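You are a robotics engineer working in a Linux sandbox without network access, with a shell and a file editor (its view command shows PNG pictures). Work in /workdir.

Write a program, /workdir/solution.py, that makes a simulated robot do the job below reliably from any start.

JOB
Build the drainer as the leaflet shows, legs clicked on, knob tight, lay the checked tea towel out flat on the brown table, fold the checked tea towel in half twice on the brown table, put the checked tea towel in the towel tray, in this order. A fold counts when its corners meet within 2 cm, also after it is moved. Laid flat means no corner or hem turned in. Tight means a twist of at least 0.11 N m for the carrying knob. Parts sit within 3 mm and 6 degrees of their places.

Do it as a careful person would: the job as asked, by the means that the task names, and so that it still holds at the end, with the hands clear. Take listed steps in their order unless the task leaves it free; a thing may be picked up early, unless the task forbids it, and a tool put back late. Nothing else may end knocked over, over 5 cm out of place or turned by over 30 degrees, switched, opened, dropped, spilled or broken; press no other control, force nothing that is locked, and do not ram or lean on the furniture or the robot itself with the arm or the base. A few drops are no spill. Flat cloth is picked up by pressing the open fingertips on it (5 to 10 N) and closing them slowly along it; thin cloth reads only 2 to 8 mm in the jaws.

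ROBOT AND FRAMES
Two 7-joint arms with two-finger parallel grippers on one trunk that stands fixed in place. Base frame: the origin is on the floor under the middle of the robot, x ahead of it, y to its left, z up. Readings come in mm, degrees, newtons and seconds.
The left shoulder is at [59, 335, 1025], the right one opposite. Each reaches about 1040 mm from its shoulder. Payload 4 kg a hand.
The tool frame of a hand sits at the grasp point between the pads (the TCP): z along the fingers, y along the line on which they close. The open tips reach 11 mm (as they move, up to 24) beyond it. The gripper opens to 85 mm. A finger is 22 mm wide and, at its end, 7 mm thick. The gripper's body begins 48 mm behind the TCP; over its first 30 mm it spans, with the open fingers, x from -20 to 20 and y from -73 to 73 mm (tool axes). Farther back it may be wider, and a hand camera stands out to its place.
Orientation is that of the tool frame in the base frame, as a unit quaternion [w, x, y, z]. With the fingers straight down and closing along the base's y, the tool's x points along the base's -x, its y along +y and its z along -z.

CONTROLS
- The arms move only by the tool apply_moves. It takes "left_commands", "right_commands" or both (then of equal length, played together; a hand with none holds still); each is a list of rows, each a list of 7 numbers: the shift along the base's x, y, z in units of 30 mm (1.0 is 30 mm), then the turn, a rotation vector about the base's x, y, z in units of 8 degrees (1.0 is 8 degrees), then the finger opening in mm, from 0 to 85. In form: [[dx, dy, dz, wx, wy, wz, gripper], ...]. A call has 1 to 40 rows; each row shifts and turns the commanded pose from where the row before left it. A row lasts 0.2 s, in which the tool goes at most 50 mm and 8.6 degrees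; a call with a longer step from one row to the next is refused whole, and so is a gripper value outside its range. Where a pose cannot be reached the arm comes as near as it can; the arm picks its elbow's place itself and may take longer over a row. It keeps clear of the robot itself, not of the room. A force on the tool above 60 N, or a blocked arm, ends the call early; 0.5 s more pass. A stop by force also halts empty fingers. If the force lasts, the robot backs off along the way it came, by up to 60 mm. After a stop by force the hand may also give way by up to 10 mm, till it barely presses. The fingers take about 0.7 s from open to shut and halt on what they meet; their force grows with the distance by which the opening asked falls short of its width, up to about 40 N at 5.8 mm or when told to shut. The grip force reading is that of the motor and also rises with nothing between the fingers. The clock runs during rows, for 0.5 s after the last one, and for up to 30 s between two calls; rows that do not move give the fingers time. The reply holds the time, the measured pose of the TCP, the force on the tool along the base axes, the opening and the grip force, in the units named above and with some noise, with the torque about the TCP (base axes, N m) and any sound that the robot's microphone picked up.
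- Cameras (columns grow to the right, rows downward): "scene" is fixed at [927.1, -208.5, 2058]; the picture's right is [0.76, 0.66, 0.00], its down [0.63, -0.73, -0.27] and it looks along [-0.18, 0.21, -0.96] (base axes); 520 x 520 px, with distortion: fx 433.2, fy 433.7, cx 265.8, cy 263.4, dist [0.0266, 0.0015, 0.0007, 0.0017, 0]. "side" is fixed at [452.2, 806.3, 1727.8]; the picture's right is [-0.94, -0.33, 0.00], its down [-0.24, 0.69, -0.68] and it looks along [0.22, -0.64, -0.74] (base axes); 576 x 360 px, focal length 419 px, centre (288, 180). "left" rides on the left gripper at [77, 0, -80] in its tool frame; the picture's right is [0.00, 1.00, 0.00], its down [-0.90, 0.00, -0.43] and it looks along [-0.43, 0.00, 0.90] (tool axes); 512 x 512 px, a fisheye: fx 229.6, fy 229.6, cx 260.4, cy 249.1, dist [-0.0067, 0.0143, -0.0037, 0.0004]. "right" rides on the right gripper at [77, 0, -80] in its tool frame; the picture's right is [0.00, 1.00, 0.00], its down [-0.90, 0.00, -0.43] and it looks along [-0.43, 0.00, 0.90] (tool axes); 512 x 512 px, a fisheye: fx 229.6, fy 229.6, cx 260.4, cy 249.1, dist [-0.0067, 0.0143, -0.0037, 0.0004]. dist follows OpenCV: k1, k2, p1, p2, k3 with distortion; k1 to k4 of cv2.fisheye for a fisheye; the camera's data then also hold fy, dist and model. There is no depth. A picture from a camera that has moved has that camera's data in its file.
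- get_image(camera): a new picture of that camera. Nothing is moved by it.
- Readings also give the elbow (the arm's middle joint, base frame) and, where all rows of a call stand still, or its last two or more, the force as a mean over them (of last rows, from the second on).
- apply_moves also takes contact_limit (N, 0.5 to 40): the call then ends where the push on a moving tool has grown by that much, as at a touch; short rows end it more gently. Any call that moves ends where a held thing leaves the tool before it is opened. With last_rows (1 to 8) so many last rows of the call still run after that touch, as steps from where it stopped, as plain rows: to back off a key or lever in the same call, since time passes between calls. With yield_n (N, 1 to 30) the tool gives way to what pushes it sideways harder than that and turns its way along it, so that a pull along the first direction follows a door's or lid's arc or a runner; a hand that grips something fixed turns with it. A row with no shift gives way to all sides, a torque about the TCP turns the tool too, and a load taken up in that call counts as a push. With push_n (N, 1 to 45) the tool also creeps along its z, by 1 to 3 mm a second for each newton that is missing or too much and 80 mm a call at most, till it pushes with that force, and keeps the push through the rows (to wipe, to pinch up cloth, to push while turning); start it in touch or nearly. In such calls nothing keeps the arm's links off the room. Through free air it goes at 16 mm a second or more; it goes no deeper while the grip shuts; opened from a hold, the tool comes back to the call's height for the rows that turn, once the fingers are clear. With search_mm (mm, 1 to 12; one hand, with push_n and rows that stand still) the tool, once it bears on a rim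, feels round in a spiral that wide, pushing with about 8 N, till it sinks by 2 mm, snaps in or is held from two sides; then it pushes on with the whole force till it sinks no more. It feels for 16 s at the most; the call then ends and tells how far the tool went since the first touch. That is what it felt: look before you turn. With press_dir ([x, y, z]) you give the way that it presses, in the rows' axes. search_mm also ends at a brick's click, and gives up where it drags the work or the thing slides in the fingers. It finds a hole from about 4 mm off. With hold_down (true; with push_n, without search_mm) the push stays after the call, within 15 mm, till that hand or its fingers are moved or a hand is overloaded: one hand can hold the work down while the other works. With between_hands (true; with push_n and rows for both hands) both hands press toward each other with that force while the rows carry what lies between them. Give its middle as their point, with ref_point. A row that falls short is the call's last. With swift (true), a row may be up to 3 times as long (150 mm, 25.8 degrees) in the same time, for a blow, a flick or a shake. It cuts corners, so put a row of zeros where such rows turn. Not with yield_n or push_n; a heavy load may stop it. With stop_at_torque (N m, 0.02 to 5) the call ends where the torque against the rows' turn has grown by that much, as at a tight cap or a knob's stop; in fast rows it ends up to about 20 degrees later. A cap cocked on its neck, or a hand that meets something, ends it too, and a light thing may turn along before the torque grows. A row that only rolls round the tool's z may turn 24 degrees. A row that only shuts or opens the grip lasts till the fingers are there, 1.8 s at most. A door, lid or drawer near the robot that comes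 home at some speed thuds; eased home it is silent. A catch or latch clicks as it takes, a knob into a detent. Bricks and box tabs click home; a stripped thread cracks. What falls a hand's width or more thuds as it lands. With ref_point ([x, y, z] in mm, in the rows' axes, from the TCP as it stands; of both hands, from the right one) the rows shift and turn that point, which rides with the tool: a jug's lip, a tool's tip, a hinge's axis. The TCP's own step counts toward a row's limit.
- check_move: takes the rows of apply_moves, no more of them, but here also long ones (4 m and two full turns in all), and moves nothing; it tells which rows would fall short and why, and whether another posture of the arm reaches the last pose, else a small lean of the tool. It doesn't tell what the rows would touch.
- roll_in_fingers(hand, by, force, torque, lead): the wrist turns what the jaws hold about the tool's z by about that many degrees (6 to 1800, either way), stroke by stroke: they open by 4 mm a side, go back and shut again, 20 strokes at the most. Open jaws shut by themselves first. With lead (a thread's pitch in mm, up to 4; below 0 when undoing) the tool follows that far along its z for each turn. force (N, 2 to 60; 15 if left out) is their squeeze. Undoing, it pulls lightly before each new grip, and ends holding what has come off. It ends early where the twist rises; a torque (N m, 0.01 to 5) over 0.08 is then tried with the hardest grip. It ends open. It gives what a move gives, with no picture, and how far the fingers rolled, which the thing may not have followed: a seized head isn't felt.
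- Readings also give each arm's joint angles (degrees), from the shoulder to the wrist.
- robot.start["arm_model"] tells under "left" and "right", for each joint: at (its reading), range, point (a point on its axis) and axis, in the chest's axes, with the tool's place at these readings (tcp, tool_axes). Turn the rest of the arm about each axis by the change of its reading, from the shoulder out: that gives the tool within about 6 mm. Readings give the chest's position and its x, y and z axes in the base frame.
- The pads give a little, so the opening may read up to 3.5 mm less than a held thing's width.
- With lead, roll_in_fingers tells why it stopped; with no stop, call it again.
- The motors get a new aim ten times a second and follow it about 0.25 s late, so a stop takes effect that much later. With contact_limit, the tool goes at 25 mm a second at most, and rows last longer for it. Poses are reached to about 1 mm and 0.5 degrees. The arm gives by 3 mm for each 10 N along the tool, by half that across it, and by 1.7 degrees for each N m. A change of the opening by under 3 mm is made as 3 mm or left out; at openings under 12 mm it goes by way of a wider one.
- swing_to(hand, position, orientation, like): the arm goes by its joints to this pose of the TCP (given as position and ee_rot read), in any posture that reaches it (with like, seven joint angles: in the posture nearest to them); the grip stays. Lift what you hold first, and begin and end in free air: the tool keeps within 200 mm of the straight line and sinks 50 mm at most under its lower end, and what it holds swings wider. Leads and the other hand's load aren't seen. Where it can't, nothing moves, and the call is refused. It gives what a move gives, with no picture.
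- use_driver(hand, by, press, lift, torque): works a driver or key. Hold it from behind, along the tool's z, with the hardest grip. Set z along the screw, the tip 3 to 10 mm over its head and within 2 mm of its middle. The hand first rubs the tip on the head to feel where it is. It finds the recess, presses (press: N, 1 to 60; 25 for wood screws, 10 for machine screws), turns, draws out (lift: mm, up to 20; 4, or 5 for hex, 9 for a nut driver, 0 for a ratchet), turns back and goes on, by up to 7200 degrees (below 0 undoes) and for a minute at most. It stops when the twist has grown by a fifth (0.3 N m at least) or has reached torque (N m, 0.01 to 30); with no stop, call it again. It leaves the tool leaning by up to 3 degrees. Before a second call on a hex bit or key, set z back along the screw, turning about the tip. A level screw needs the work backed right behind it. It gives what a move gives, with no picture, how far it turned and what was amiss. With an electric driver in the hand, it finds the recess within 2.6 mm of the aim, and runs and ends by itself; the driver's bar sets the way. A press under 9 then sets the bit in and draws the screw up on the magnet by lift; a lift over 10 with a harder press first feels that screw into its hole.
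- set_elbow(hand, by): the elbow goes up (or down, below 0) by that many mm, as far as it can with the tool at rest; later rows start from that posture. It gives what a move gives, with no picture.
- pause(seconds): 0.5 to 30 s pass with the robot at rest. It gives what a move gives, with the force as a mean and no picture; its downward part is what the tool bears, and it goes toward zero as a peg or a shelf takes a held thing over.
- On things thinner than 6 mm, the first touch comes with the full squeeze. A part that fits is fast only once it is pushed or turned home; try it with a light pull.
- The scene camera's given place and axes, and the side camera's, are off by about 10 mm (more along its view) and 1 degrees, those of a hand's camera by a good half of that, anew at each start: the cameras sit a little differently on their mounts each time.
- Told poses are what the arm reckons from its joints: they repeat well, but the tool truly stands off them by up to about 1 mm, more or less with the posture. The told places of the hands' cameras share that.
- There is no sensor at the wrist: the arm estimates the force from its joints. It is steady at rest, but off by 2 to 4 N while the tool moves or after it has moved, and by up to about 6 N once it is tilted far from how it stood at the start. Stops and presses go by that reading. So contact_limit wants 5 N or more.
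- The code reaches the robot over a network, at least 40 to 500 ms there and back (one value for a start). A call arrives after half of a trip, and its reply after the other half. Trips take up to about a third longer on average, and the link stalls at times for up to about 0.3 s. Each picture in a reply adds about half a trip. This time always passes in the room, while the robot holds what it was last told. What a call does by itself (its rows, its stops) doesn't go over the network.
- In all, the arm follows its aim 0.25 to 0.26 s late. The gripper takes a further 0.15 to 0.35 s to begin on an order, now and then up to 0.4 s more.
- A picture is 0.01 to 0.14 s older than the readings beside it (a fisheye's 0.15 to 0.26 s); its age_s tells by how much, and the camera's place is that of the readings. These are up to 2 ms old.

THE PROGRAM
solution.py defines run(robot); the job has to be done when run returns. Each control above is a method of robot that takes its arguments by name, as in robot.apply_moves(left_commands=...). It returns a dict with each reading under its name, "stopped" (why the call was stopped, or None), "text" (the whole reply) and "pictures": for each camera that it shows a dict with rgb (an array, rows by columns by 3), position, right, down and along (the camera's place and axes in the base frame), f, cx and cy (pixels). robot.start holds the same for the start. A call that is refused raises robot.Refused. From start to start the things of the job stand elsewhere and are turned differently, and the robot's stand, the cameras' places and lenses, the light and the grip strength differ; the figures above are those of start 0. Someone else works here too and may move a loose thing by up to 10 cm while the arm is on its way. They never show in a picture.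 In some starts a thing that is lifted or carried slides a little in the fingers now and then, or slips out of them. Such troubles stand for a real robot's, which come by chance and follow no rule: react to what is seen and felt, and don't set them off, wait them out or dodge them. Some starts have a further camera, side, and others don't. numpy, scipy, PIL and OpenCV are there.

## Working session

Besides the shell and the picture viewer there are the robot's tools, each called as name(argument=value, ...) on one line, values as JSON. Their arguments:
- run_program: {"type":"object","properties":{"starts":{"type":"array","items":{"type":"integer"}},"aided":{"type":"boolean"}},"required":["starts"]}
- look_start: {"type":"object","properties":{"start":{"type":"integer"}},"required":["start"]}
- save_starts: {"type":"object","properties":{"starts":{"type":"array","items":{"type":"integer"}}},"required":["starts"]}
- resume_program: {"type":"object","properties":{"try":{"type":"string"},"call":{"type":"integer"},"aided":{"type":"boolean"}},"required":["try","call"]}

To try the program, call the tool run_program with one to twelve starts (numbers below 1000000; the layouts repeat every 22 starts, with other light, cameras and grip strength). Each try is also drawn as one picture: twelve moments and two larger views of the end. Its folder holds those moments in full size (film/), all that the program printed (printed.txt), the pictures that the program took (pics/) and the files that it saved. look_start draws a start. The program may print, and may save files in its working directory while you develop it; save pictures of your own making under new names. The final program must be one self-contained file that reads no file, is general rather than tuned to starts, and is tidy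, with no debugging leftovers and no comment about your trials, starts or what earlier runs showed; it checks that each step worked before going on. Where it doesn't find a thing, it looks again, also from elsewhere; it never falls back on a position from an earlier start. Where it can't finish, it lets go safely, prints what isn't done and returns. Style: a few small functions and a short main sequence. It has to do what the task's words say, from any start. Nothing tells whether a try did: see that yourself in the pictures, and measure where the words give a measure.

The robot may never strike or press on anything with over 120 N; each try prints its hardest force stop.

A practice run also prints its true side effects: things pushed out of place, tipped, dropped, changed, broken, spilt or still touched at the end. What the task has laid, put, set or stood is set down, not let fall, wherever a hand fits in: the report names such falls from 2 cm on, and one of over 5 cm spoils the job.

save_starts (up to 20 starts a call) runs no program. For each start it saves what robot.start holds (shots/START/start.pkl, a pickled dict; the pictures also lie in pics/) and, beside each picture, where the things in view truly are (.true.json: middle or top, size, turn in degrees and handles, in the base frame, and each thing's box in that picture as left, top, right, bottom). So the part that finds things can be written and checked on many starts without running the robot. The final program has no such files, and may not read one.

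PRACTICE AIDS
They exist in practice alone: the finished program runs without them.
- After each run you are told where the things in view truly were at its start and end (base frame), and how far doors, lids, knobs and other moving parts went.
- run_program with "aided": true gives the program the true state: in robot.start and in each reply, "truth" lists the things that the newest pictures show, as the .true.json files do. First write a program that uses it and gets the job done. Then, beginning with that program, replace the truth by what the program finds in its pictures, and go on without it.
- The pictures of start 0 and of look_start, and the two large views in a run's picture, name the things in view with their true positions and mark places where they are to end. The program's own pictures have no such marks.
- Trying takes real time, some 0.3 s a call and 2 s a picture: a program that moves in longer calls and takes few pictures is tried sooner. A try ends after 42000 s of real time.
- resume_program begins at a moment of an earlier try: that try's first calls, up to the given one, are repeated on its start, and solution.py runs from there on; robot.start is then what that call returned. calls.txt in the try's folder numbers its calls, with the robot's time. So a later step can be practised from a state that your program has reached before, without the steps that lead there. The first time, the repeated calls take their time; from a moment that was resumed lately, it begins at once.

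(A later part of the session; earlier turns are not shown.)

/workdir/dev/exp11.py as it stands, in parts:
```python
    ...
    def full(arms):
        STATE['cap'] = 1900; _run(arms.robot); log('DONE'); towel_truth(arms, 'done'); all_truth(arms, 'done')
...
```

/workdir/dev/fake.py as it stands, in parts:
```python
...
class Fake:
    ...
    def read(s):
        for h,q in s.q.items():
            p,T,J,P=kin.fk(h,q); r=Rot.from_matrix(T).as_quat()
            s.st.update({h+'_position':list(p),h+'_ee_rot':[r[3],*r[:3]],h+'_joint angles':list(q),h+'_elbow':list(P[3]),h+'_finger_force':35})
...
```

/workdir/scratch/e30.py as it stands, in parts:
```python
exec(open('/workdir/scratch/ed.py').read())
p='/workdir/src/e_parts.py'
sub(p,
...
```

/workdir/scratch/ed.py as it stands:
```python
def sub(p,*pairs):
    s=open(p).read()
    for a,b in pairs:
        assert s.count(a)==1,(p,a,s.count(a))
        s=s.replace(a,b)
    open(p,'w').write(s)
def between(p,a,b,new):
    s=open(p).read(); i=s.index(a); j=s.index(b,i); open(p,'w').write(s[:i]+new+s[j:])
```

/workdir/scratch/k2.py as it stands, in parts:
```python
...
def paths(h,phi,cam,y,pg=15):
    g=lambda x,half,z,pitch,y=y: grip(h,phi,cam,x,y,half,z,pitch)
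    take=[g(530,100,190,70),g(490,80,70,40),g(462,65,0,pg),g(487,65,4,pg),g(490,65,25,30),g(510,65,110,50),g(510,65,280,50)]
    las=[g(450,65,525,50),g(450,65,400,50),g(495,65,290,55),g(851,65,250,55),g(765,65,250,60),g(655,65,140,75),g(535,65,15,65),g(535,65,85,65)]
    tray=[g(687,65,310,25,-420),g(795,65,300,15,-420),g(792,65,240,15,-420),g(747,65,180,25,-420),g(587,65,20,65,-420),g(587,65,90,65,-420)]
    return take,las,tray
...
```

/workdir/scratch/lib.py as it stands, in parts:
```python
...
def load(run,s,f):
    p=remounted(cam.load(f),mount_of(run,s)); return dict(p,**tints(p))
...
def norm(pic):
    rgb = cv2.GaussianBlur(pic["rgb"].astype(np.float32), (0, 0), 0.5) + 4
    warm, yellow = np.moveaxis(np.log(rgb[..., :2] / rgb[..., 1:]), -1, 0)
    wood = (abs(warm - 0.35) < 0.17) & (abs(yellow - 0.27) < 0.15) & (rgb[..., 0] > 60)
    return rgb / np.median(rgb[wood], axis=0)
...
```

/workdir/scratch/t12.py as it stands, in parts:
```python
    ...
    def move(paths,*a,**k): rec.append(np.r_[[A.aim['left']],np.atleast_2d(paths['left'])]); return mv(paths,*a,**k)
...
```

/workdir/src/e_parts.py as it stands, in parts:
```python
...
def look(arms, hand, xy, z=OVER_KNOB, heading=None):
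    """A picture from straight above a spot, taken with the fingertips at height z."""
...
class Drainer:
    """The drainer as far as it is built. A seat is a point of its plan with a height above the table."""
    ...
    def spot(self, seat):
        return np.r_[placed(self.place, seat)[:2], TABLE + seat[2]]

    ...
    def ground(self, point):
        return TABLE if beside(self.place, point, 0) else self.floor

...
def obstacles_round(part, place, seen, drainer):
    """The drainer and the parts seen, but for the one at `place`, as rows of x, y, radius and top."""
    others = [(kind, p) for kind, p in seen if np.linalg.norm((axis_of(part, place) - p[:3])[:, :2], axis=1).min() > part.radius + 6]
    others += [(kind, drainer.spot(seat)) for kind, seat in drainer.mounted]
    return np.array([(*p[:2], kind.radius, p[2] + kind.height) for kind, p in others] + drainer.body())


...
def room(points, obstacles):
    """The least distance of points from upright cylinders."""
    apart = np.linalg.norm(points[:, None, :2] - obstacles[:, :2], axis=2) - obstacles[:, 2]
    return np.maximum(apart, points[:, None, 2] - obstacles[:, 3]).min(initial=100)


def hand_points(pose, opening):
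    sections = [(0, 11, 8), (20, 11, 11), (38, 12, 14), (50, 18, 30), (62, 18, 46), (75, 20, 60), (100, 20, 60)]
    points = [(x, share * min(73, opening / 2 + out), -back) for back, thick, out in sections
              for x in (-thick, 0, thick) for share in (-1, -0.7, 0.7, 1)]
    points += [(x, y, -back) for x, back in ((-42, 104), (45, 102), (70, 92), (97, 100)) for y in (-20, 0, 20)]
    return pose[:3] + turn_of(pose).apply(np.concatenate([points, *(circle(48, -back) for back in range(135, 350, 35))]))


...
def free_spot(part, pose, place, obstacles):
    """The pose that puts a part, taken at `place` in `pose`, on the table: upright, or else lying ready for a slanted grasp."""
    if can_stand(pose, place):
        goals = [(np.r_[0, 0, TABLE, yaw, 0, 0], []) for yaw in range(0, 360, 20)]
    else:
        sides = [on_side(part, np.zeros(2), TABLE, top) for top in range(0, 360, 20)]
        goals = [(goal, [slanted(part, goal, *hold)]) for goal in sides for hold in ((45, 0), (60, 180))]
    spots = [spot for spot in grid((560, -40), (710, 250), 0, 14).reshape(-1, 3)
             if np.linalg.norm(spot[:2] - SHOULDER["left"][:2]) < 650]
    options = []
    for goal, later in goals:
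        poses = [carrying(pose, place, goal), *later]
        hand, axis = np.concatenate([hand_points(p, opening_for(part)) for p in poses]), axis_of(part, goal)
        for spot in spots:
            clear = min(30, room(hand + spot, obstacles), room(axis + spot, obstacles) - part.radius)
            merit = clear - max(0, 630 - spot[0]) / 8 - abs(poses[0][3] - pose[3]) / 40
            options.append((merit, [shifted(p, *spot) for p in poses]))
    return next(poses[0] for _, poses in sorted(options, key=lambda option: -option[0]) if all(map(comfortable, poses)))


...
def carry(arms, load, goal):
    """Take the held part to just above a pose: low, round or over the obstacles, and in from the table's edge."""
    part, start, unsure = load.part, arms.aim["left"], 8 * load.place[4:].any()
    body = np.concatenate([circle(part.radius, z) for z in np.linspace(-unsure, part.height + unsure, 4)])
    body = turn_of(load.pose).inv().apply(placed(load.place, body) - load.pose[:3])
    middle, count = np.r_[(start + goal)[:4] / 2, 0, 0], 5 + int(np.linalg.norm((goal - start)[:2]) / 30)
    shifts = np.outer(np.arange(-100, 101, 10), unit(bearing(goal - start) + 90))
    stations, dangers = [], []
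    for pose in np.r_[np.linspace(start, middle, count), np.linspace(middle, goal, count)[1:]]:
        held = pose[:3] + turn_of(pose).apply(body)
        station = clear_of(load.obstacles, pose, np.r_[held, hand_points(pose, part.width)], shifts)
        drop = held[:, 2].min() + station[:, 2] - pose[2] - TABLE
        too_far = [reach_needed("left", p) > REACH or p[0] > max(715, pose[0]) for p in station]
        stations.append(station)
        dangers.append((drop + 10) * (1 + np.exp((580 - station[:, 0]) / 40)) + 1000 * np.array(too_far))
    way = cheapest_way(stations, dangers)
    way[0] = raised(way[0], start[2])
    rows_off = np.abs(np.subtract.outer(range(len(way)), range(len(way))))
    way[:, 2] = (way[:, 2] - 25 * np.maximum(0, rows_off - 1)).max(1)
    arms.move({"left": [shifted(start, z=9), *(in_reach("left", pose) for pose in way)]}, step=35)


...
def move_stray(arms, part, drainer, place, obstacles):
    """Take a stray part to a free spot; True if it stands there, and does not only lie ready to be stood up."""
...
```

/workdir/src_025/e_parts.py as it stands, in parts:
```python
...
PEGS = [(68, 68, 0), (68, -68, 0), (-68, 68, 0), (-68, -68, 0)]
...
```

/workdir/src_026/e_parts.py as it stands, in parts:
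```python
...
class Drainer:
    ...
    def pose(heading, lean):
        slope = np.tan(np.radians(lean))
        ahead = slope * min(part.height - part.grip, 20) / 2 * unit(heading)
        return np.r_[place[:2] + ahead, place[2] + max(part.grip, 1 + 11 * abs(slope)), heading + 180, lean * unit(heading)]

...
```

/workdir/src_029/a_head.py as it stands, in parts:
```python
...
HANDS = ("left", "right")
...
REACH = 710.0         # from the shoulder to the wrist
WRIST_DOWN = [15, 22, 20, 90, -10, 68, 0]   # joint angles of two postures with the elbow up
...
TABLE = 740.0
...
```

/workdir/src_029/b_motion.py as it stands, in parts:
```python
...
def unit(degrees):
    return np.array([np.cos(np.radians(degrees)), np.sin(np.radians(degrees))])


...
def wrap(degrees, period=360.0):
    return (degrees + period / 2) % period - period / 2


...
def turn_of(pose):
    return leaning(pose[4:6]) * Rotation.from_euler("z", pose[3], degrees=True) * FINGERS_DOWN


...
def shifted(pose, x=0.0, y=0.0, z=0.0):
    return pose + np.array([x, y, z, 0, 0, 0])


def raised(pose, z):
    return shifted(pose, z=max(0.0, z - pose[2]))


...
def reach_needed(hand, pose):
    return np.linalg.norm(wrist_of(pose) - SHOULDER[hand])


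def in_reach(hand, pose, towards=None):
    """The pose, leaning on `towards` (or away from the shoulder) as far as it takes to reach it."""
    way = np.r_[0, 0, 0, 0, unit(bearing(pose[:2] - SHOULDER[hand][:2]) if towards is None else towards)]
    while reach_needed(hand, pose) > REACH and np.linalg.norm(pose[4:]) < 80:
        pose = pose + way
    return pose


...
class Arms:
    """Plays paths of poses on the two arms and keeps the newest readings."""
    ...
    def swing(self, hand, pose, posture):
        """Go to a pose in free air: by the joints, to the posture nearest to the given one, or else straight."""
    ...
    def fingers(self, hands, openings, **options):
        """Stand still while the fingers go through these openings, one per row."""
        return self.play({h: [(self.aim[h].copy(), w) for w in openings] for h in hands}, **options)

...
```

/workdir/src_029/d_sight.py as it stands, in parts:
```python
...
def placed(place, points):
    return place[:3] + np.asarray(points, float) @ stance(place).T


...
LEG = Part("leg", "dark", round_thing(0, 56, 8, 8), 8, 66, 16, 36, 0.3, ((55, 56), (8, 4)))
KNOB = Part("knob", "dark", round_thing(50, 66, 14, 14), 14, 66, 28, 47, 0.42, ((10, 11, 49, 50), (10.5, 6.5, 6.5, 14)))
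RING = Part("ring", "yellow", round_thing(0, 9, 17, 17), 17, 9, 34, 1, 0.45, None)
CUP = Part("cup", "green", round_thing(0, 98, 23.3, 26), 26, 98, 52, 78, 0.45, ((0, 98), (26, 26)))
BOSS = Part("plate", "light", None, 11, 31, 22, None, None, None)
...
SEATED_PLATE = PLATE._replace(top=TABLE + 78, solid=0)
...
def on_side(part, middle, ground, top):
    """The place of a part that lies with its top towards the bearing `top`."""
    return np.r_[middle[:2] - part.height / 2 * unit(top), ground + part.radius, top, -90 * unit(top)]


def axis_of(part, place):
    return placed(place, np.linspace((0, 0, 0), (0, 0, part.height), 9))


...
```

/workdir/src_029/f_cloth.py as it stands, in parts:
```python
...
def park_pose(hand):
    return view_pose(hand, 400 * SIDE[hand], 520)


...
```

View /workdir/v/m.png

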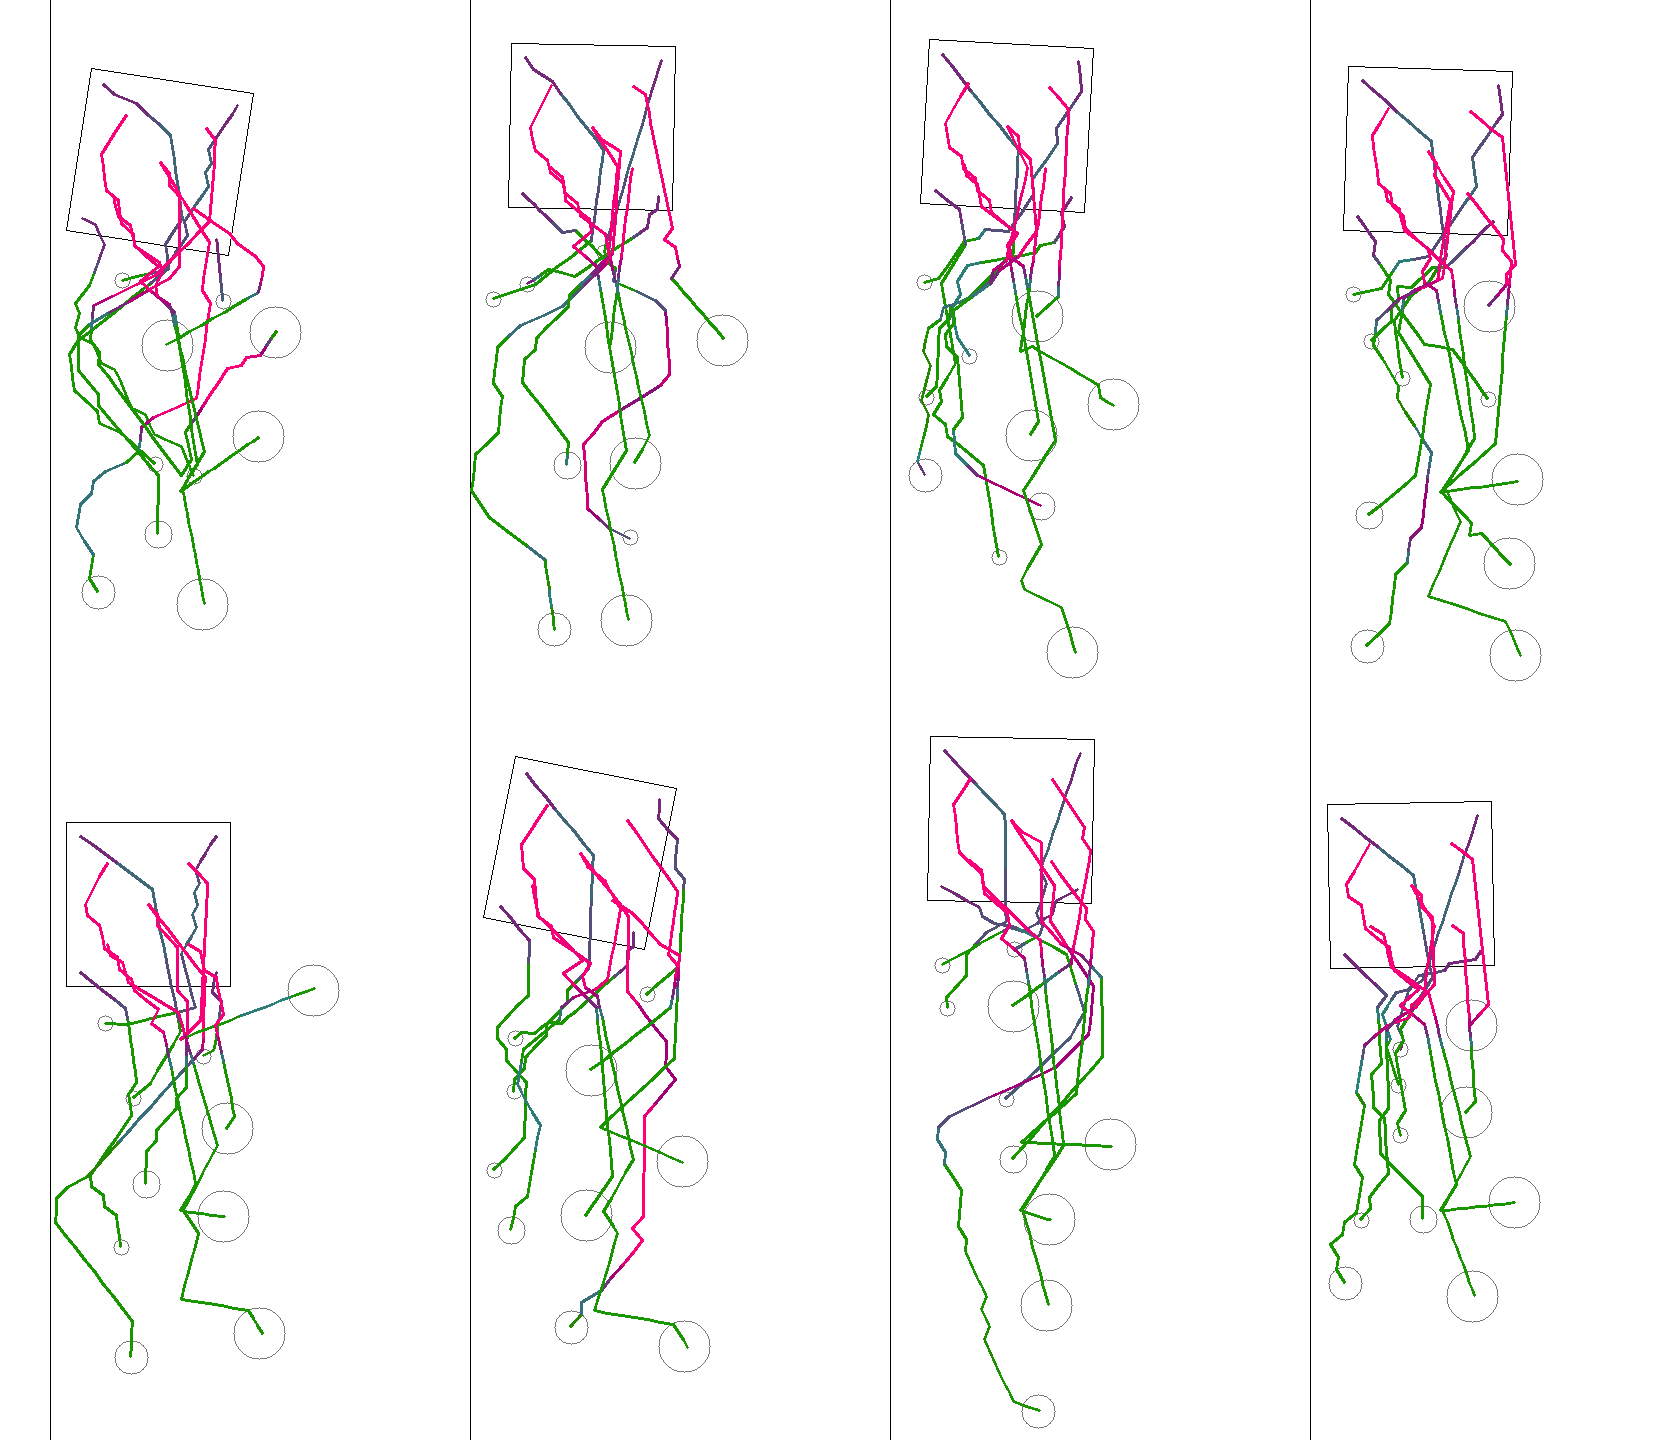

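```bash
cd /workdir && python3 - <<'E'
exec(open('/workdir/scratch/ed.py').read())
sub('/workdir/src/e_parts.py',
('''        too_far = [reach_needed("left", p) > REACH or p[0] > max(715, pose[0]) for p in station]
''','''        too_far = [reach_needed("left", p) > REACH or not min(545, pose[0]) <= p[0] <= max(715, pose[0]) for p in station]
'''))
E
cat > scratch/t13.py <<'E'
import sys,json,time; sys.path.insert(0,'/workdir/dev')
exec(open('/workdir/scratch/s0.py').read())
from fake import Fake
K={'cutlery cup':CUP,'marker ring':RING,'drainer leg':LEG,'carrying knob':KNOB}
Arms.picture=lambda *a:None
def clasp(arms,part,give=0): arms.fingers(['left'],[0]); return True
_lower=lower
def lower(arms,goal,early):
    over = [in_reach("left", raised(goal, z)) for z in (arms.aim["left"][2], min(arms.aim["left"][2], goal[2] + 100))]
    arms.move({"left": [*over, shifted(goal, z=early)]}); arms.move({"left": shifted(goal,z=-9*(early==65))}, step=4); return 0
_carry=carry
def carry(A,load,goal):
    rec=[]; mv=A.move
    A.move=lambda paths,*a,**k:(rec.append(np.r_[[A.aim['left']],np.atleast_2d(paths['left'])]),mv(paths,*a,**k))[1]
    t0=A.reply['time']; _carry(A,load,goal); del A.move; W=rec[0]
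    fine=ndimage.gaussian_filter1d(np.concatenate([np.linspace(a,b,6) for a,b in zip(W[1:],W[2:])]),4,axis=0,mode='nearest')
    body=np.concatenate([np.c_[load.part.radius*unit(np.arange(0,360,15)).T,np.full(24,z)] for z in np.linspace(0,load.part.height,5)])
    body=turn_of(load.pose).inv().apply(placed(load.place,body)-load.pose[:3])
    pts=[np.r_[p[:3]+turn_of(p).apply(body),hand_points(p,load.part.width)] for p in fine[12:]]
    h=[int((p[:3]+turn_of(p).apply(body))[:,2].min()-TABLE) for p in W]
    print('  carry',load.part.name,np.int32(load.pose),'->',np.int32(goal),'clear %.0f table %.0f'%(min(room(p,load.obstacles) for p in pts),min(p[:,2].min() for p in pts)-TABLE),'h',h[1],max(h),h[-1],'%.0fs'%(A.reply['time']-t0),'xmin %.0f'%W[:,0].min())
rng=np.random.default_rng(int(sys.argv[1]))
for n in range(14):
    s=rng.integers(22); T=json.load(open(f'/workdir/shots/{s}/pics/000_scene.true.json'))['things']
    part=[LEG,KNOB,CUP][n%3]
    parts=[(K[t['name']],np.r_[t['centre'][:2],TABLE,0,0,0]) for t in T if t['name'] in K and (K[t['name']] is CUP or part is LEG)][:8 if part is not CUP else 2]
    b=[t for t in T if t['name']=='drainer base'][0]; base=np.r_[b['centre'][:2],756,wrap(b['yaw'],90),0,0]
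    R=Fake(s); A=Arms(R)
    for h in HANDS: A.swing(h,park_pose(h),WRIST_DOWN)
    D=Drainer(base); D.mounted=[(LEG,p) for p in PEGS[:2 if part is LEG else 4]]
    if part is not LEG: D.slab,D.place,D.floor=SEATED_PLATE,raised(base,818),818; D.mounted.append((BOSS,(0,0,72)))
    while 1:
        m=np.r_[rng.uniform(540,720),rng.uniform(-50,400)]; place=on_side(part,m,D.ground(np.r_[m,0]),rng.uniform(0,360))
        ob=obstacles_round(part,place+[999,0,0,0,0,0],parts,D)
        if room(axis_of(part,place),ob[ob[:,3]>place[2]-part.radius])>part.radius and (part is LEG or place[2]<800): break
    print(s,part.name,np.int32(place)); look(A,'left',m)
    try: move_stray(A,part,D,place,ob)
    except Unfinished as e: print('  UNF',e)
E
python3 scratch/t13.py 1 & python3 scratch/t13.py 2 > /tmp/o2; wait; cat /tmp/o2
```

```text
10 leg [580 169 748 297 -42  79]
  carry leg [597 141 737  27  10   5] -> [561  44 737   9  11   2] clear 25 table 10 h 9 15 15 4s xmin 562
11 knob [581 191 754   9 -88 -15]
  carry knob [615 185 739  99   4 -24] -> [571 -37 739 190  24   4] clear 14 table 10 h 9 117 15 6s xmin 572
19 cup [753 -23 766 190  88  16]
  carry cup [674 -37 755  10  29   5] -> [635  38 820 240  30  51] clear 21 table 14 h 8 25 19 8s xmin 635
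16 leg [643   3 748 230  56  69]
  carry leg [608 -34 756  58  38  18] -> [579 -15 791 202  48  19] clear 16 table 18 h 8 127 19 8s xmin 579
16 knob [671  67 754 288 -29  85]
  carry knob [688  14 755 111  15  21] -> [586 -40 795 202  69  28] clear 15 table 18 h 9 120 19 6s xmin 587
18 cup [544  25 766 307 -55  71]
  carry cup [597 -42 754 127   0   0] -> [587 -21 754  39   0   0] clear 21 table 10 h 9 10 10 4s xmin 588
14 leg [541 187 748 322 -71  55]
  carry leg [575 160 748 143  -5  16] -> [629  85 784 210  64  37] clear 16 table 13 h 9 20 18 5s xmin 576
18 knob [583 210 754   8 -88 -13]
  carry knob [616 212 737  98   1 -11] -> [617 167 737 130   7  -9] clear 15 table 19 h 9 117 117 3s xmin 616
10 cup [653 109 766 276 -10  89]
  carry cup [664  27 754  97   7  16] -> [640  35 822 210  64  37] clear 39 table 15 h 9 33 18 5s xmin 640
14 leg [637  22 748 227  60  66]
  carry leg [608 -10 747  47  20  22] -> [630 142 783 220  45  38] clear 16 table 15 h 9 112 18 9s xmin 595
16 knob [700 230 754 155  81 -37]
  carry knob [670 244 735 245   0   0] -> [560 240 735 310   0   0] clear 17 table 11 h 9 71 15 4s xmin 560
8 cup [549 114 766 274  -7  89]
  carry cup [555  35 755  94  -2  29] -> [637  36 820 220  45  38] clear 24 table 17 h 9 22 19 6s xmin 556
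3 leg [592 103 748 151  79 -42]
  carry leg [561 116 739 241 -11 -21] -> [589 -15 739 290   8 -23] clear 14 table 10 h 9 66 15 5s xmin 561
15 knob [687 172 754 211  77  46]
  carry knob [659 155 739 301  12 -21] -> [559 114 739 289   8 -23] clear 17 table 10 h 9 111 15 4s xmin 560
18 leg [568 101 748 236  49  75]
  carry leg [543  64 748  56  20  31] -> [573 -40 784 200  48  17] clear 16 table 18 h 9 116 18 7s xmin 544
5 knob [682 164 754 227  60  66]
  carry knob [664 136 739 137  18 -16] -> [689 235 739 130  16 -19] clear 15 table 66 h 9 109 69 4s xmin 665
20 cup [586 231 766  38 -70 -56]
  carry cup [657 290 755 215  17  25] -> [584 -27 755  37 -17 -26] clear 15 table 10 h 9 68 10 7s xmin 556
21 leg [534  62 748 318 -67  59]
  carry leg [557  38 739 228  16  18] -> [615   4 739 110   8 -23] clear 16 table 108 h 9 122 122 7s xmin 557
11 knob [720 221 754 146  74 -49]
  carry knob [696 244 735  56   0   0] -> [565 -38 735  10   0   0] clear 13 table 10 h 9 121 15 7s xmin 566
14 cup [590 137 766  77 -18 -87]
  carry cup [608 221 754 257   0   0] -> [608  24 754 260   0   0] clear 16 table 10 h 9 39 10 5s xmin 589
5 leg [578 256 748 164  86 -24]
  carry leg [546 264 737 254  -3 -11] -> [574  56 737 290   4 -11] clear 15 table 26 h 9 119 116 5s xmin 547
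2 knob [711 249 754 275  -8  89]
  carry knob [721 217 735 185   0   0] -> [576 -31 735 110   0   0] clear 14 table 10 h 9 121 15 7s xmin 576
17 cup [554 -17 766  65 -37 -81]
  carry cup [590  60 754  65   0   0] -> [601   6 754 220   0   0] clear 13 table 10 h 9 10 10 5s xmin 546
8 leg [660 229 748 181  89   2]
  carry leg [616 228 748 182  15  -9] -> [577 -43 748 201  17  -4] clear 14 table 11 h 9 113 10 7s xmin 578
9 knob [509  81 754   3 -89  -5]
  carry knob [541  89 739  93  -1  24] -> [590 -17 739 290   8 -23] clear 10 table 20 h 9 59 19 7s xmin 542
20 cup [643 -17 766  20 -84 -31]
  carry cup [726  13 754 200  14   5] -> [585 -23 754  40 -11  -9] clear 23 table 11 h 9 12 10 8s xmin 585
11 leg [532 -15 748  75 -22 -87]
  carry leg [543  26 747 255  -7 -29] -> [630  30 783 200  56  20] clear 26 table 18 h 9 70 18 5s xmin 544
21 knob [687 209 754  31 -77 -46]
  carry knob [734 237 742  31   0   0] -> [567 -47 742 200   0   0] clear 15 table 34 h 9 116 27 7s xmin 567
```

```bash
cd /workdir && python3 - <<'E'
exec(open('/workdir/scratch/ed.py').read())
sub('/workdir/src/e_parts.py',
('''            merit = clear - max(0, 630 - spot[0]) / 8 - abs(poses[0][3] - pose[3]) / 40
''','''            merit = clear - max(0, 630 - spot[0]) / 8 - abs(poses[0][3] - pose[3]) / 40 - np.linalg.norm(spot - place[:3]) / 30
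'''))
E
cat scratch/nh.py; echo ------; cat scratch/ph.py; echo -----; cat scratch/sv.py; cat dev/ctrace.py
```

```text
exec(open('/workdir/scratch/ph.py').read().split("if __name__")[0])
exec(open('/workdir/scratch/lib.py').read().split('\n',1)[1])
def near2(cover):
    heading = wrap(heading_of(cover), 90)
    ahead, aside = (SPOTS[cover] @ unit(heading + turn) for turn in (0, 90))
    for _ in range(2):
        band = np.abs(ahead - ahead.min() - 40) < 20
        middle, half = aside[band].mean(), band.sum() / 20
        offsets = np.linspace(-0.8, 0.8, 17) * half
        slope, end = np.polyfit(offsets, [ahead[np.abs(aside - middle - o) < 3].min() for o in offsets], 1)
    return np.r_[end * unit(heading) + middle * unit(heading + 90), heading - np.degrees(slope)], half
def lines(p,hem,z):
    im,W,a,b=rect(p,hem,z,15,125,105,1.); out=[]
    for sel in ((b>40)&(b<80),(b<-40)&(b>-80)):
        prof=np.nanpercentile(np.clip(W[:,sel],0,1),35,axis=1); m=(a>5)&(a<115)
        out.append((np.angle(np.sum((prof[m]-prof[m].mean())*np.exp(2j*np.pi*a[m]/40)))/2/np.pi*40-5)%40+5)
    return np.array(out)
ims=[]
for run,s in [('029',s) for s in (1000,1001,1002,1003,1007,1008,1009,1010,1011)]+[('028',s) for s in (212,214,218,219,220,222)]:
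    S=surveys(run,s); L=open(f'/workdir/runs/{run}_start{s}/log.txt').read(); edge=float(re.search(r'L\(([\d.]+)',L)[1])
    i=L.index('> fold_across'); N=int(re.search(r'SURVEY (\d+)',L[i:])[1]); j=L.index('< take_end',i); N=int(re.findall(r'SURVEY (\d+)',L[:j])[-1])
    C=lambda n:np.load(f'/workdir/runs/{run}_start{s}/cover{n:02d}.npz')['c']
    h1,w1=near_hem(C(N)); h2,w2=near2(C(N)); h0=near2(C(N-1))[0]; l0=lines(rpic(run,s,S[N-1][-1]),h0,744)
    k=L.index('= near_hem',j); calls=[int(c) for c in re.findall(r'#(\d+) pic \d+ (?:left|right)',L[j:k])][-2:]; PP=pics_of(run,s); M=mounts(run,s)
    ps=[remounted(cam.load(PP[c]),m) for c,m in zip(calls,M[::-1])]; ps=[dict(p,**tints(p)) for p in ps]
    class A:
        it=iter(ps)
        picture=lambda self,h:next(A.it)
    c=cover_seen(A(),HANDS,h1[1],3)&(SPOTS[...,0]<edge+124); g1,_=near_hem(c); g2,gw=near2(c)
    f2,fw=near2(C(N+1)); l1=lines(rpic(run,s,S[N+1][-1]),f2,748)
    r=lambda x:np.round(x,1)
    print(s,'jut old',r(h1-[edge,0,0]),int(w1),'new',r(h2-[edge,0,0]),int(w2),'| low old',r(g1),'new',r(g2),'| packet',r(f2),'line',r(l0),'short',r(l1-l0.mean()))
    im=pv(ps,s=1,lo=(490,h1[1]-130),hi=(680,h1[1]+130)).copy(); ims.append(cv2.resize(im,(260,190)))
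save(ims,5)
------
exec(open('/workdir/scratch/sv.py').read().split("if __name__")[0])
def mounts(run,s):
    return [np.array(eval(m)) for m in re.findall(r'fit_mount \((\[[^]]*\])',open(f'/workdir/runs/{run}_start{s}/log.txt').read())]
def rpic(run,s,p):
    p=remounted(p,mounts(run,s)[-1]); return dict(p,**tints(p))
def rect(p,hem,z,back=40,ahead=290,half=115,g=1.):
    a,b=np.meshgrid(np.arange(ahead,-back,-g),np.arange(half,-half,-g),indexing='ij')
    P=np.dstack([hem[:2]+a[...,None]*unit(hem[2])+b[...,None]*unit(hem[2]+90),0*a+z]); m=project(p,P).astype(np.float32)
    return cv2.remap(p['rgb'],m[...,0],m[...,1],cv2.INTER_CUBIC),sample(p,p['white'],P),a[:,0],b[0]
if __name__=='__main__':
  rows=[]
  for run,s in [('029',s) for s in (1000,1001,1002,1003,1007,1008,1009,1010,1011)]:
    S=surveys(run,s); N=max(S); row=[]; L=open(f'/workdir/runs/{run}_start{s}/log.txt').read()
    edge=float(re.search(r'L\(([\d.]+)',L)[1])
    for n,z in ((N-4,744),(N-3,748),(N-1,748),(N,752)):
        c=np.load(f'/workdir/runs/{run}_start{s}/cover{n:02d}.npz')['c']; hem,half=near_hem(c); p=rpic(run,s,S[n][-1])
        im,W,a,b=rect(p,np.r_[hem[:2],hem[2]*(n in(N-3,N))],z,15,100,105,.6)
        im=im.copy(); cv2.putText(im,f'{s}:{n} {hem[0]-edge:.0f} {hem[2]:.1f}',(2,12),0,.45,(0,0,0),2); row.append(im)
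    rows.append(np.hstack(row))
  cv2.imwrite('/workdir/v/m.png',np.vstack(rows)[...,::-1])
-----
exec(open('/workdir/scratch/s0.py').read())
import sys
def surveys(run,s):
    fs=sorted((x for x in glob.glob(f'/workdir/runs/{run}_start{s}/pics/*.png') if '/000_' not in x),key=lambda x:int(x.split('/')[-1].split('_')[0]))
    L=open(f'/workdir/runs/{run}_start{s}/log.txt').read()
    cams=dict((int(a),b) for a,b in re.findall(r'pic (\d+) (left|right|scene)',L))
    out={}
    for n,p in re.findall(r'SURVEY (\d+) pic (\d+)',L):
        p=int(p); idx=[p-1,p] if cams[p]=='right' and cams.get(p-1)=='left' and cams.get(p-2)!='zz' else [p]
        ps=[cam.load(fs[i-1]) for i in idx]
        if len(ps)==2 and np.linalg.norm(ps[0]['position']-ps[1]['position'])>330: ps=ps[1:]
        out[int(n)]=ps
    return out
def sheet(items,cols=4,s=1.6,lo=(450,-330),hi=(960,310),name='m'):
    ims=[]
    for tag,ps in items:
        im=pv(ps,s=s,lo=lo,hi=hi).copy(); cv2.putText(im,tag,(4,14),0,.5,(255,255,0),1); ims.append(im)
    while len(ims)%cols: ims.append(ims[0]*0)
    cv2.imwrite(f'/workdir/v/{name}.png',np.vstack([np.hstack(ims[i:i+cols]) for i in range(0,len(ims),cols)])[...,::-1])
if __name__=='__main__':
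    items=[]
    for a in sys.argv[2:]:
        s,*ns=a.split(':'); S=surveys(sys.argv[1],s)
        items+=[(f'{s}:{n}',S[n]) for n in (map(int,ns[0].split(',')) if ns else S)]
    sheet(items)
for n in 'lay_of_the_land pinch string_out open_heap lay_by_hem draw_over_table fetch lay_flat fold_lengthwise turn_strip jut_out take_end lay_end fold_across fold_twice put_in_tray'.split(): traced(n)
for n in 'stretch near_hem is_rectangle lies_crosswise'.split(): valued(n)
def towel_truth(A, tag):
    if 'truth' not in A.robot.start: return
    for cam in ('scene', 'left', 'right'):
        for t in A.robot.get_image(camera=cam).get('truth') or []:
            if 'own_corners' in t:
                E = np.array(t['own_corners'], float); STATE['E'] = E
                log('TRUE', tag, np.int32(E).tolist(), 'top', int(t['top_z']), 'open', str(t['lies_open']), 'gaps', np.int32([np.linalg.norm(E[i] - E[j]) for i in range(4) for j in range(i)]).tolist()); return E
_survey = survey
def survey(arms, views, height=2):
    c = _survey(arms, views, height); STATE['sv'] = STATE.get('sv', 0) + 1; np.savez_compressed('cover%02d.npz' % STATE['sv'], c=c)
    h = heading_of(c); K = corners_of(c, h)
    log('SURVEY', STATE['sv'], 'pic', STATE['pics'], 'head', h, np.int32(K).tolist(), 'sides', np.int32(np.linalg.norm(K - np.roll(K, 1, 0), axis=1)).tolist(), 'area %.3f' % share_of(c, TOWEL), 'blunt', bluntness(c), 'ymax', SPOTS[c][:, 1].max())
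    towel_truth(arms, 'survey'); return c
def after(name):
    f = globals()[name]
    def g(arms, *a, **k):
        r = f(arms, *a, **k); towel_truth(arms, name); return r
    globals()[name] = g
for n in 'gather carry_between carry_end'.split(): after(n)
_tighten = tighten
def tighten(arms):
    if STATE.get('no_tighten'): return
    before = {h: (arms.width(h), arms.reply[h + '_finger_force']) for h in gripping(arms)}; n = arms.robot.n
    _tighten(arms)
    if arms.robot.n > n:
        log('TIGHTEN', before, {h: (arms.width(h), arms.reply[h + '_finger_force']) for h in before})
        STATE['drops'] = STATE.get('drops', 0) + (len(gripping(arms)) < len(before))
        STATE['no_tighten'] = STATE['drops'] > 1
```

```bash
cd /workdir && ls runs | tail -30; ls runs/029_start1001 | grep -v truth | head -20; cat cl.sh; sh cl.sh 029 1001 | tail -70 | cut -c1-230
```

```text
027_start206
027_start207
027_start208
027_start209
027_start210
027_start211
028_start212
028_start213
028_start214
028_start215
028_start216
028_start217
028_start218
028_start219
028_start220
028_start221
028_start222
028_start223
029_start1000
029_start1001
029_start1002
029_start1003
029_start1004
029_start1005
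029_start1006
029_start1007
029_start1008
029_start1009
029_start1010
029_start1011
calls.txt
cover01.npz
cover02.npz
cover03.npz
cover04.npz
cover05.npz
cover06.npz
cover07.npz
cover08.npz
cover09.npz
cover10.npz
cover11.npz
cover12.npz
film
film.png
log.txt
pics
printed.txt
solution.py
# cl.sh RUN START : compact cloth log
python3 - $1 $2 <<'P'
import re,sys
out=[]
for l in open(f'/workdir/runs/{sys.argv[1]}_start{sys.argv[2]}/log.txt'):
    l=l.strip()
    if m:=re.match(r'SURVEY (\d+).* sides (\S+) area (\S+) blunt (\S+)',l): out.append(f'\nS{m[1]} {m[2]} a{m[3]} b{m[4]}')
    elif m:=re.match(r'TRUE survey (\S+) top (\d+) open (\S+) gaps (\S+)',l): out.append(f'top{m[2]} g{m[4]}')
    elif m:=re.match(r'TRUE hang.* gaps (\S+)',l): out.append('hang'+m[1])
    elif m:=re.match(r'> lay_by_hem .*> (\S+) (\S+)$',l): out.append(f'|hem{float(m[1]):.0f}/{m[2]}')
    elif m:=re.match(r'> (open_heap|fetch|smooth_strip|fold_lengthwise|lift_strip|grip_overhang|press_and_slide)',l): out.append('|'+m[1].split('_')[0])
    elif m:=re.match(r'= stretch (\d+)',l): out.append('str'+m[1])
    elif m:=re.match(r'< (draw_over_table|lift_strip|pinch|put_in_tray) (False|\(\))',l): out.append(m[1][:5]+'-FAIL')
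    elif m:=re.match(r'#\d+ (\d+)s ([lr]) \[(\d+)\S*?,(-?\d+).* w (\S+) F.*push_n:(8|12)',l): out.append(f'{m[2]}({m[3]},{m[4]})')
    elif m:=re.match(r'TIGHTEN (.*)',l): out.append('T'+re.sub(r'left|right|\.\d+(?=\))|[{}:]|0(?=,)','',m[1]).replace(' ','>'))
    elif re.search('DONE|FORCED|UNFIN|Error:|out of reach|overload|above 60',l): out.append('!!'+(l[:8]+'reach' if 'reach' in l else l[:60]))
print(' '.join(out))
P
!!#21 42s reach !!#47 79s reach !!#73 120sreach l(534,424) !!#100 164reach l(556,290) !!#152 233reach !!#177 266reach !!#209 487reach !!#251 549reach !!#293 617reach !!#314 648reach !!#347 689reach !!#390 756reach !!#426 810reach 
S1 (271,123,288,89) a0.182 b0.36 |open l(785,109) l(787,102) r(777,-24) r(786,-26) str385 
S2 (514,294,466,294) a0.830 b0.33 |hem0/1 l(793,219) r(774,-231) r(771,-222) str437 
S3 (496,366,514,377) a1.009 b0.29 |hem2/-1 l(525,201) r(536,-239) l(530,193) str420 
S4 (508,266,502,292) a0.784 b0.39 |hem1/1 l(765,224) r(772,-208) T(5.7,4),(1.5,38)>(2.1,37),(1.5,37) str420 
S5 (512,370,510,360) a1.017 b0.30 |fold l(696,226) r(700,-256) 
S6 (512,182,510,176) a0.512 b0.37 
S7 (464,170,472,184) a0.451 b0.33 
S8 (498,176,504,174) a0.487 b0.33 T(3.9,8),(2.4,37)>(2.4,38),(2.4,37) !!#686 133reach !!#687 134reach !!#689 134reach !!#690 134reach !!#696 135reach !!#700 136reach 
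S9 (248,188,252,182) a0.255 b0.34 
S10 (248,188,252,182) a0.256 b0.34 
S11 (246,180,242,192) a0.248 b0.36 !!#734 145reach 
S12 (256,187,236,180) a0.255 b0.35 !!DONE
```

```bash
cd /workdir && sed -i '1s/.*/exec(open("\/workdir\/scratch\/ph.py").read().rsplit("if __name__",1)[0])/' scratch/nh.py && python3 scratch/nh.py
```

```text
1000 jut old [-19.6 -48.   -4.4] 90 new [-21.  -46.8  -2. ] 91 | low old [546.  -48.    1.3] new [545.2 -49.2   1.1] | packet [535.5 -48.1   2.3] line [24.4 23.8] short [6.9 2.6]
1001 jut old [-15.7 -47.    3.3] 87 new [-18.6 -45.9   2.7] 90 | low old [543.  -47.    0.6] new [543.5 -48.7   1.3] | packet [529.6 -48.2   2. ] line [25.2 31.7] short [3.1 7.9]
1002 jut old [-20.3 -42.    0. ] 90 new [-21.  -44.8   0.4] 93 | low old [547.  -53.    3.2] new [546.6 -53.    3.1] | packet [531.9 -55.1   4.2] line [24.  23.5] short [5.9 3.6]
1003 jut old [-21.5 -38.   -2.5] 90 new [-20.  -38.8   0.2] 85 | low old [541.  -40.    1.9] new [541.1 -40.1   2.1] | packet [527.1 -40.2   2.2] line [24.2 23.8] short [2.6 3.8]
1007 jut old [-17.4 -51.   -0.6] 89 new [-21.3 -53.1  -0.8] 91 | low old [543.  -51.    0.7] new [542.7 -51.6   0.6] | packet [527.5 -52.   -0. ] line [24.8 23.9] short [4.5 4.9]
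1008 jut old [-20. -56.  -2.] 88 new [-20.3 -51.6  -1.8] 86 | low old [547. -57.   2.] new [546.9 -58.1   1.9] | packet [536.8 -57.5   4.4] line [23.9 23.8] short [7.5 1.5]
1009 jut old [-17.3 -33.    0. ] 89 new [-20.5 -33.8  -0. ] 92 | low old [547.  -40.    3.3] new [547.8 -41.3   4.1] | packet [530.7 -39.7   3.9] line [25.  23.1] short [6.4 3.5]
1010 jut old [-18.5 -27.    3.9] 87 new [-21.  -28.3   2.1] 92 | low old [530.  -38.    2.5] new [529.1 -38.6   2.6] | packet [515.4 -42.3   5.4] line [13.6 16.5] short [2.6 4.6]
1011 jut old [-21.2 -26.    3.9] 88 new [-22.4 -25.6   1.1] 90 | low old [544.   -4.   -2.6] new [543.2  -7.   -3.5] | packet [528.1  -2.4  -2.1] line [24.6 25.4] short [4.7 6.9]
212 jut old [-13.2 -48.    2.4] 94 new [-19.1 -43.7  -1.1] 88 | low old [540.  -52.    2.6] new [539.4 -51.8   2.6] | packet [529.1 -47.8   4.8] line [25.  25.5] short [6.3 1. ]
214 jut old [-19.8 -31.   -2.5] 93 new [-18.6 -31.3  -1.3] 93 | low old [546.  -31.    1.3] new [544.5 -31.    1.6] | packet [531.3 -30.4   2.9] line [24.8 25.1] short [8.2 6.1]
218 jut old [-19.7 -29.    0. ] 95 new [-20.8 -26.5   0.3] 94 | low old [546.  -33.    1.3] new [544.  -34.    1.7] | packet [532.4 -33.3   3. ] line [26.3 23.6] short [ 0.9 -0.2]
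219 jut old [-18.8 -32.   -2.5] 92 new [-20.8 -32.5  -1.1] 91 | low old [549. -33.   2.] new [548.7 -34.2   2.6] | packet [535.3 -35.    1.3] line [24.8 23.8] short [3.7 1.6]
220 jut old [-15.4 -49.   -1.3] 89 new [-20.9 -49.3  -1.1] 91 | low old [547.  -54.    1.9] new [546.4 -53.4   2.2] | packet [531.5 -52.8   2.2] line [26.1 23.2] short [2.  1.9]Traceback (most recent call last):
  File "/workdir/scratch/nh.py", line 20, in <module>
    S=surveys(run,s); L=open(f'/workdir/runs/{run}_start{s}/log.txt').read(); edge=float(re.search(r'L\(([\d.]+)',L)[1])
                                                                                         ~~~~~~~~~~~~~~~~~~~~~~~~~~~^^^
TypeError: 'NoneType' object is not subscriptable
```

```bash
cd /workdir && python3 scratch/ph.py && cp v/m.png v/ph.png; for s in 1000 1001 1002 1003 1007 1008 1009 1010 1011; do grep -h "corner" runs/029_start$s/printed.txt | head -2; done; ls runs/029_start1001/film
```

```text
00_0s.png
01_40s.png
02_77s.png
03_125s.png
04_179s.png
05_251s.png
06_505s.png
07_691s.png
08_898s.png
09_1109s.png
10_1297s.png
11_1478s.png
```

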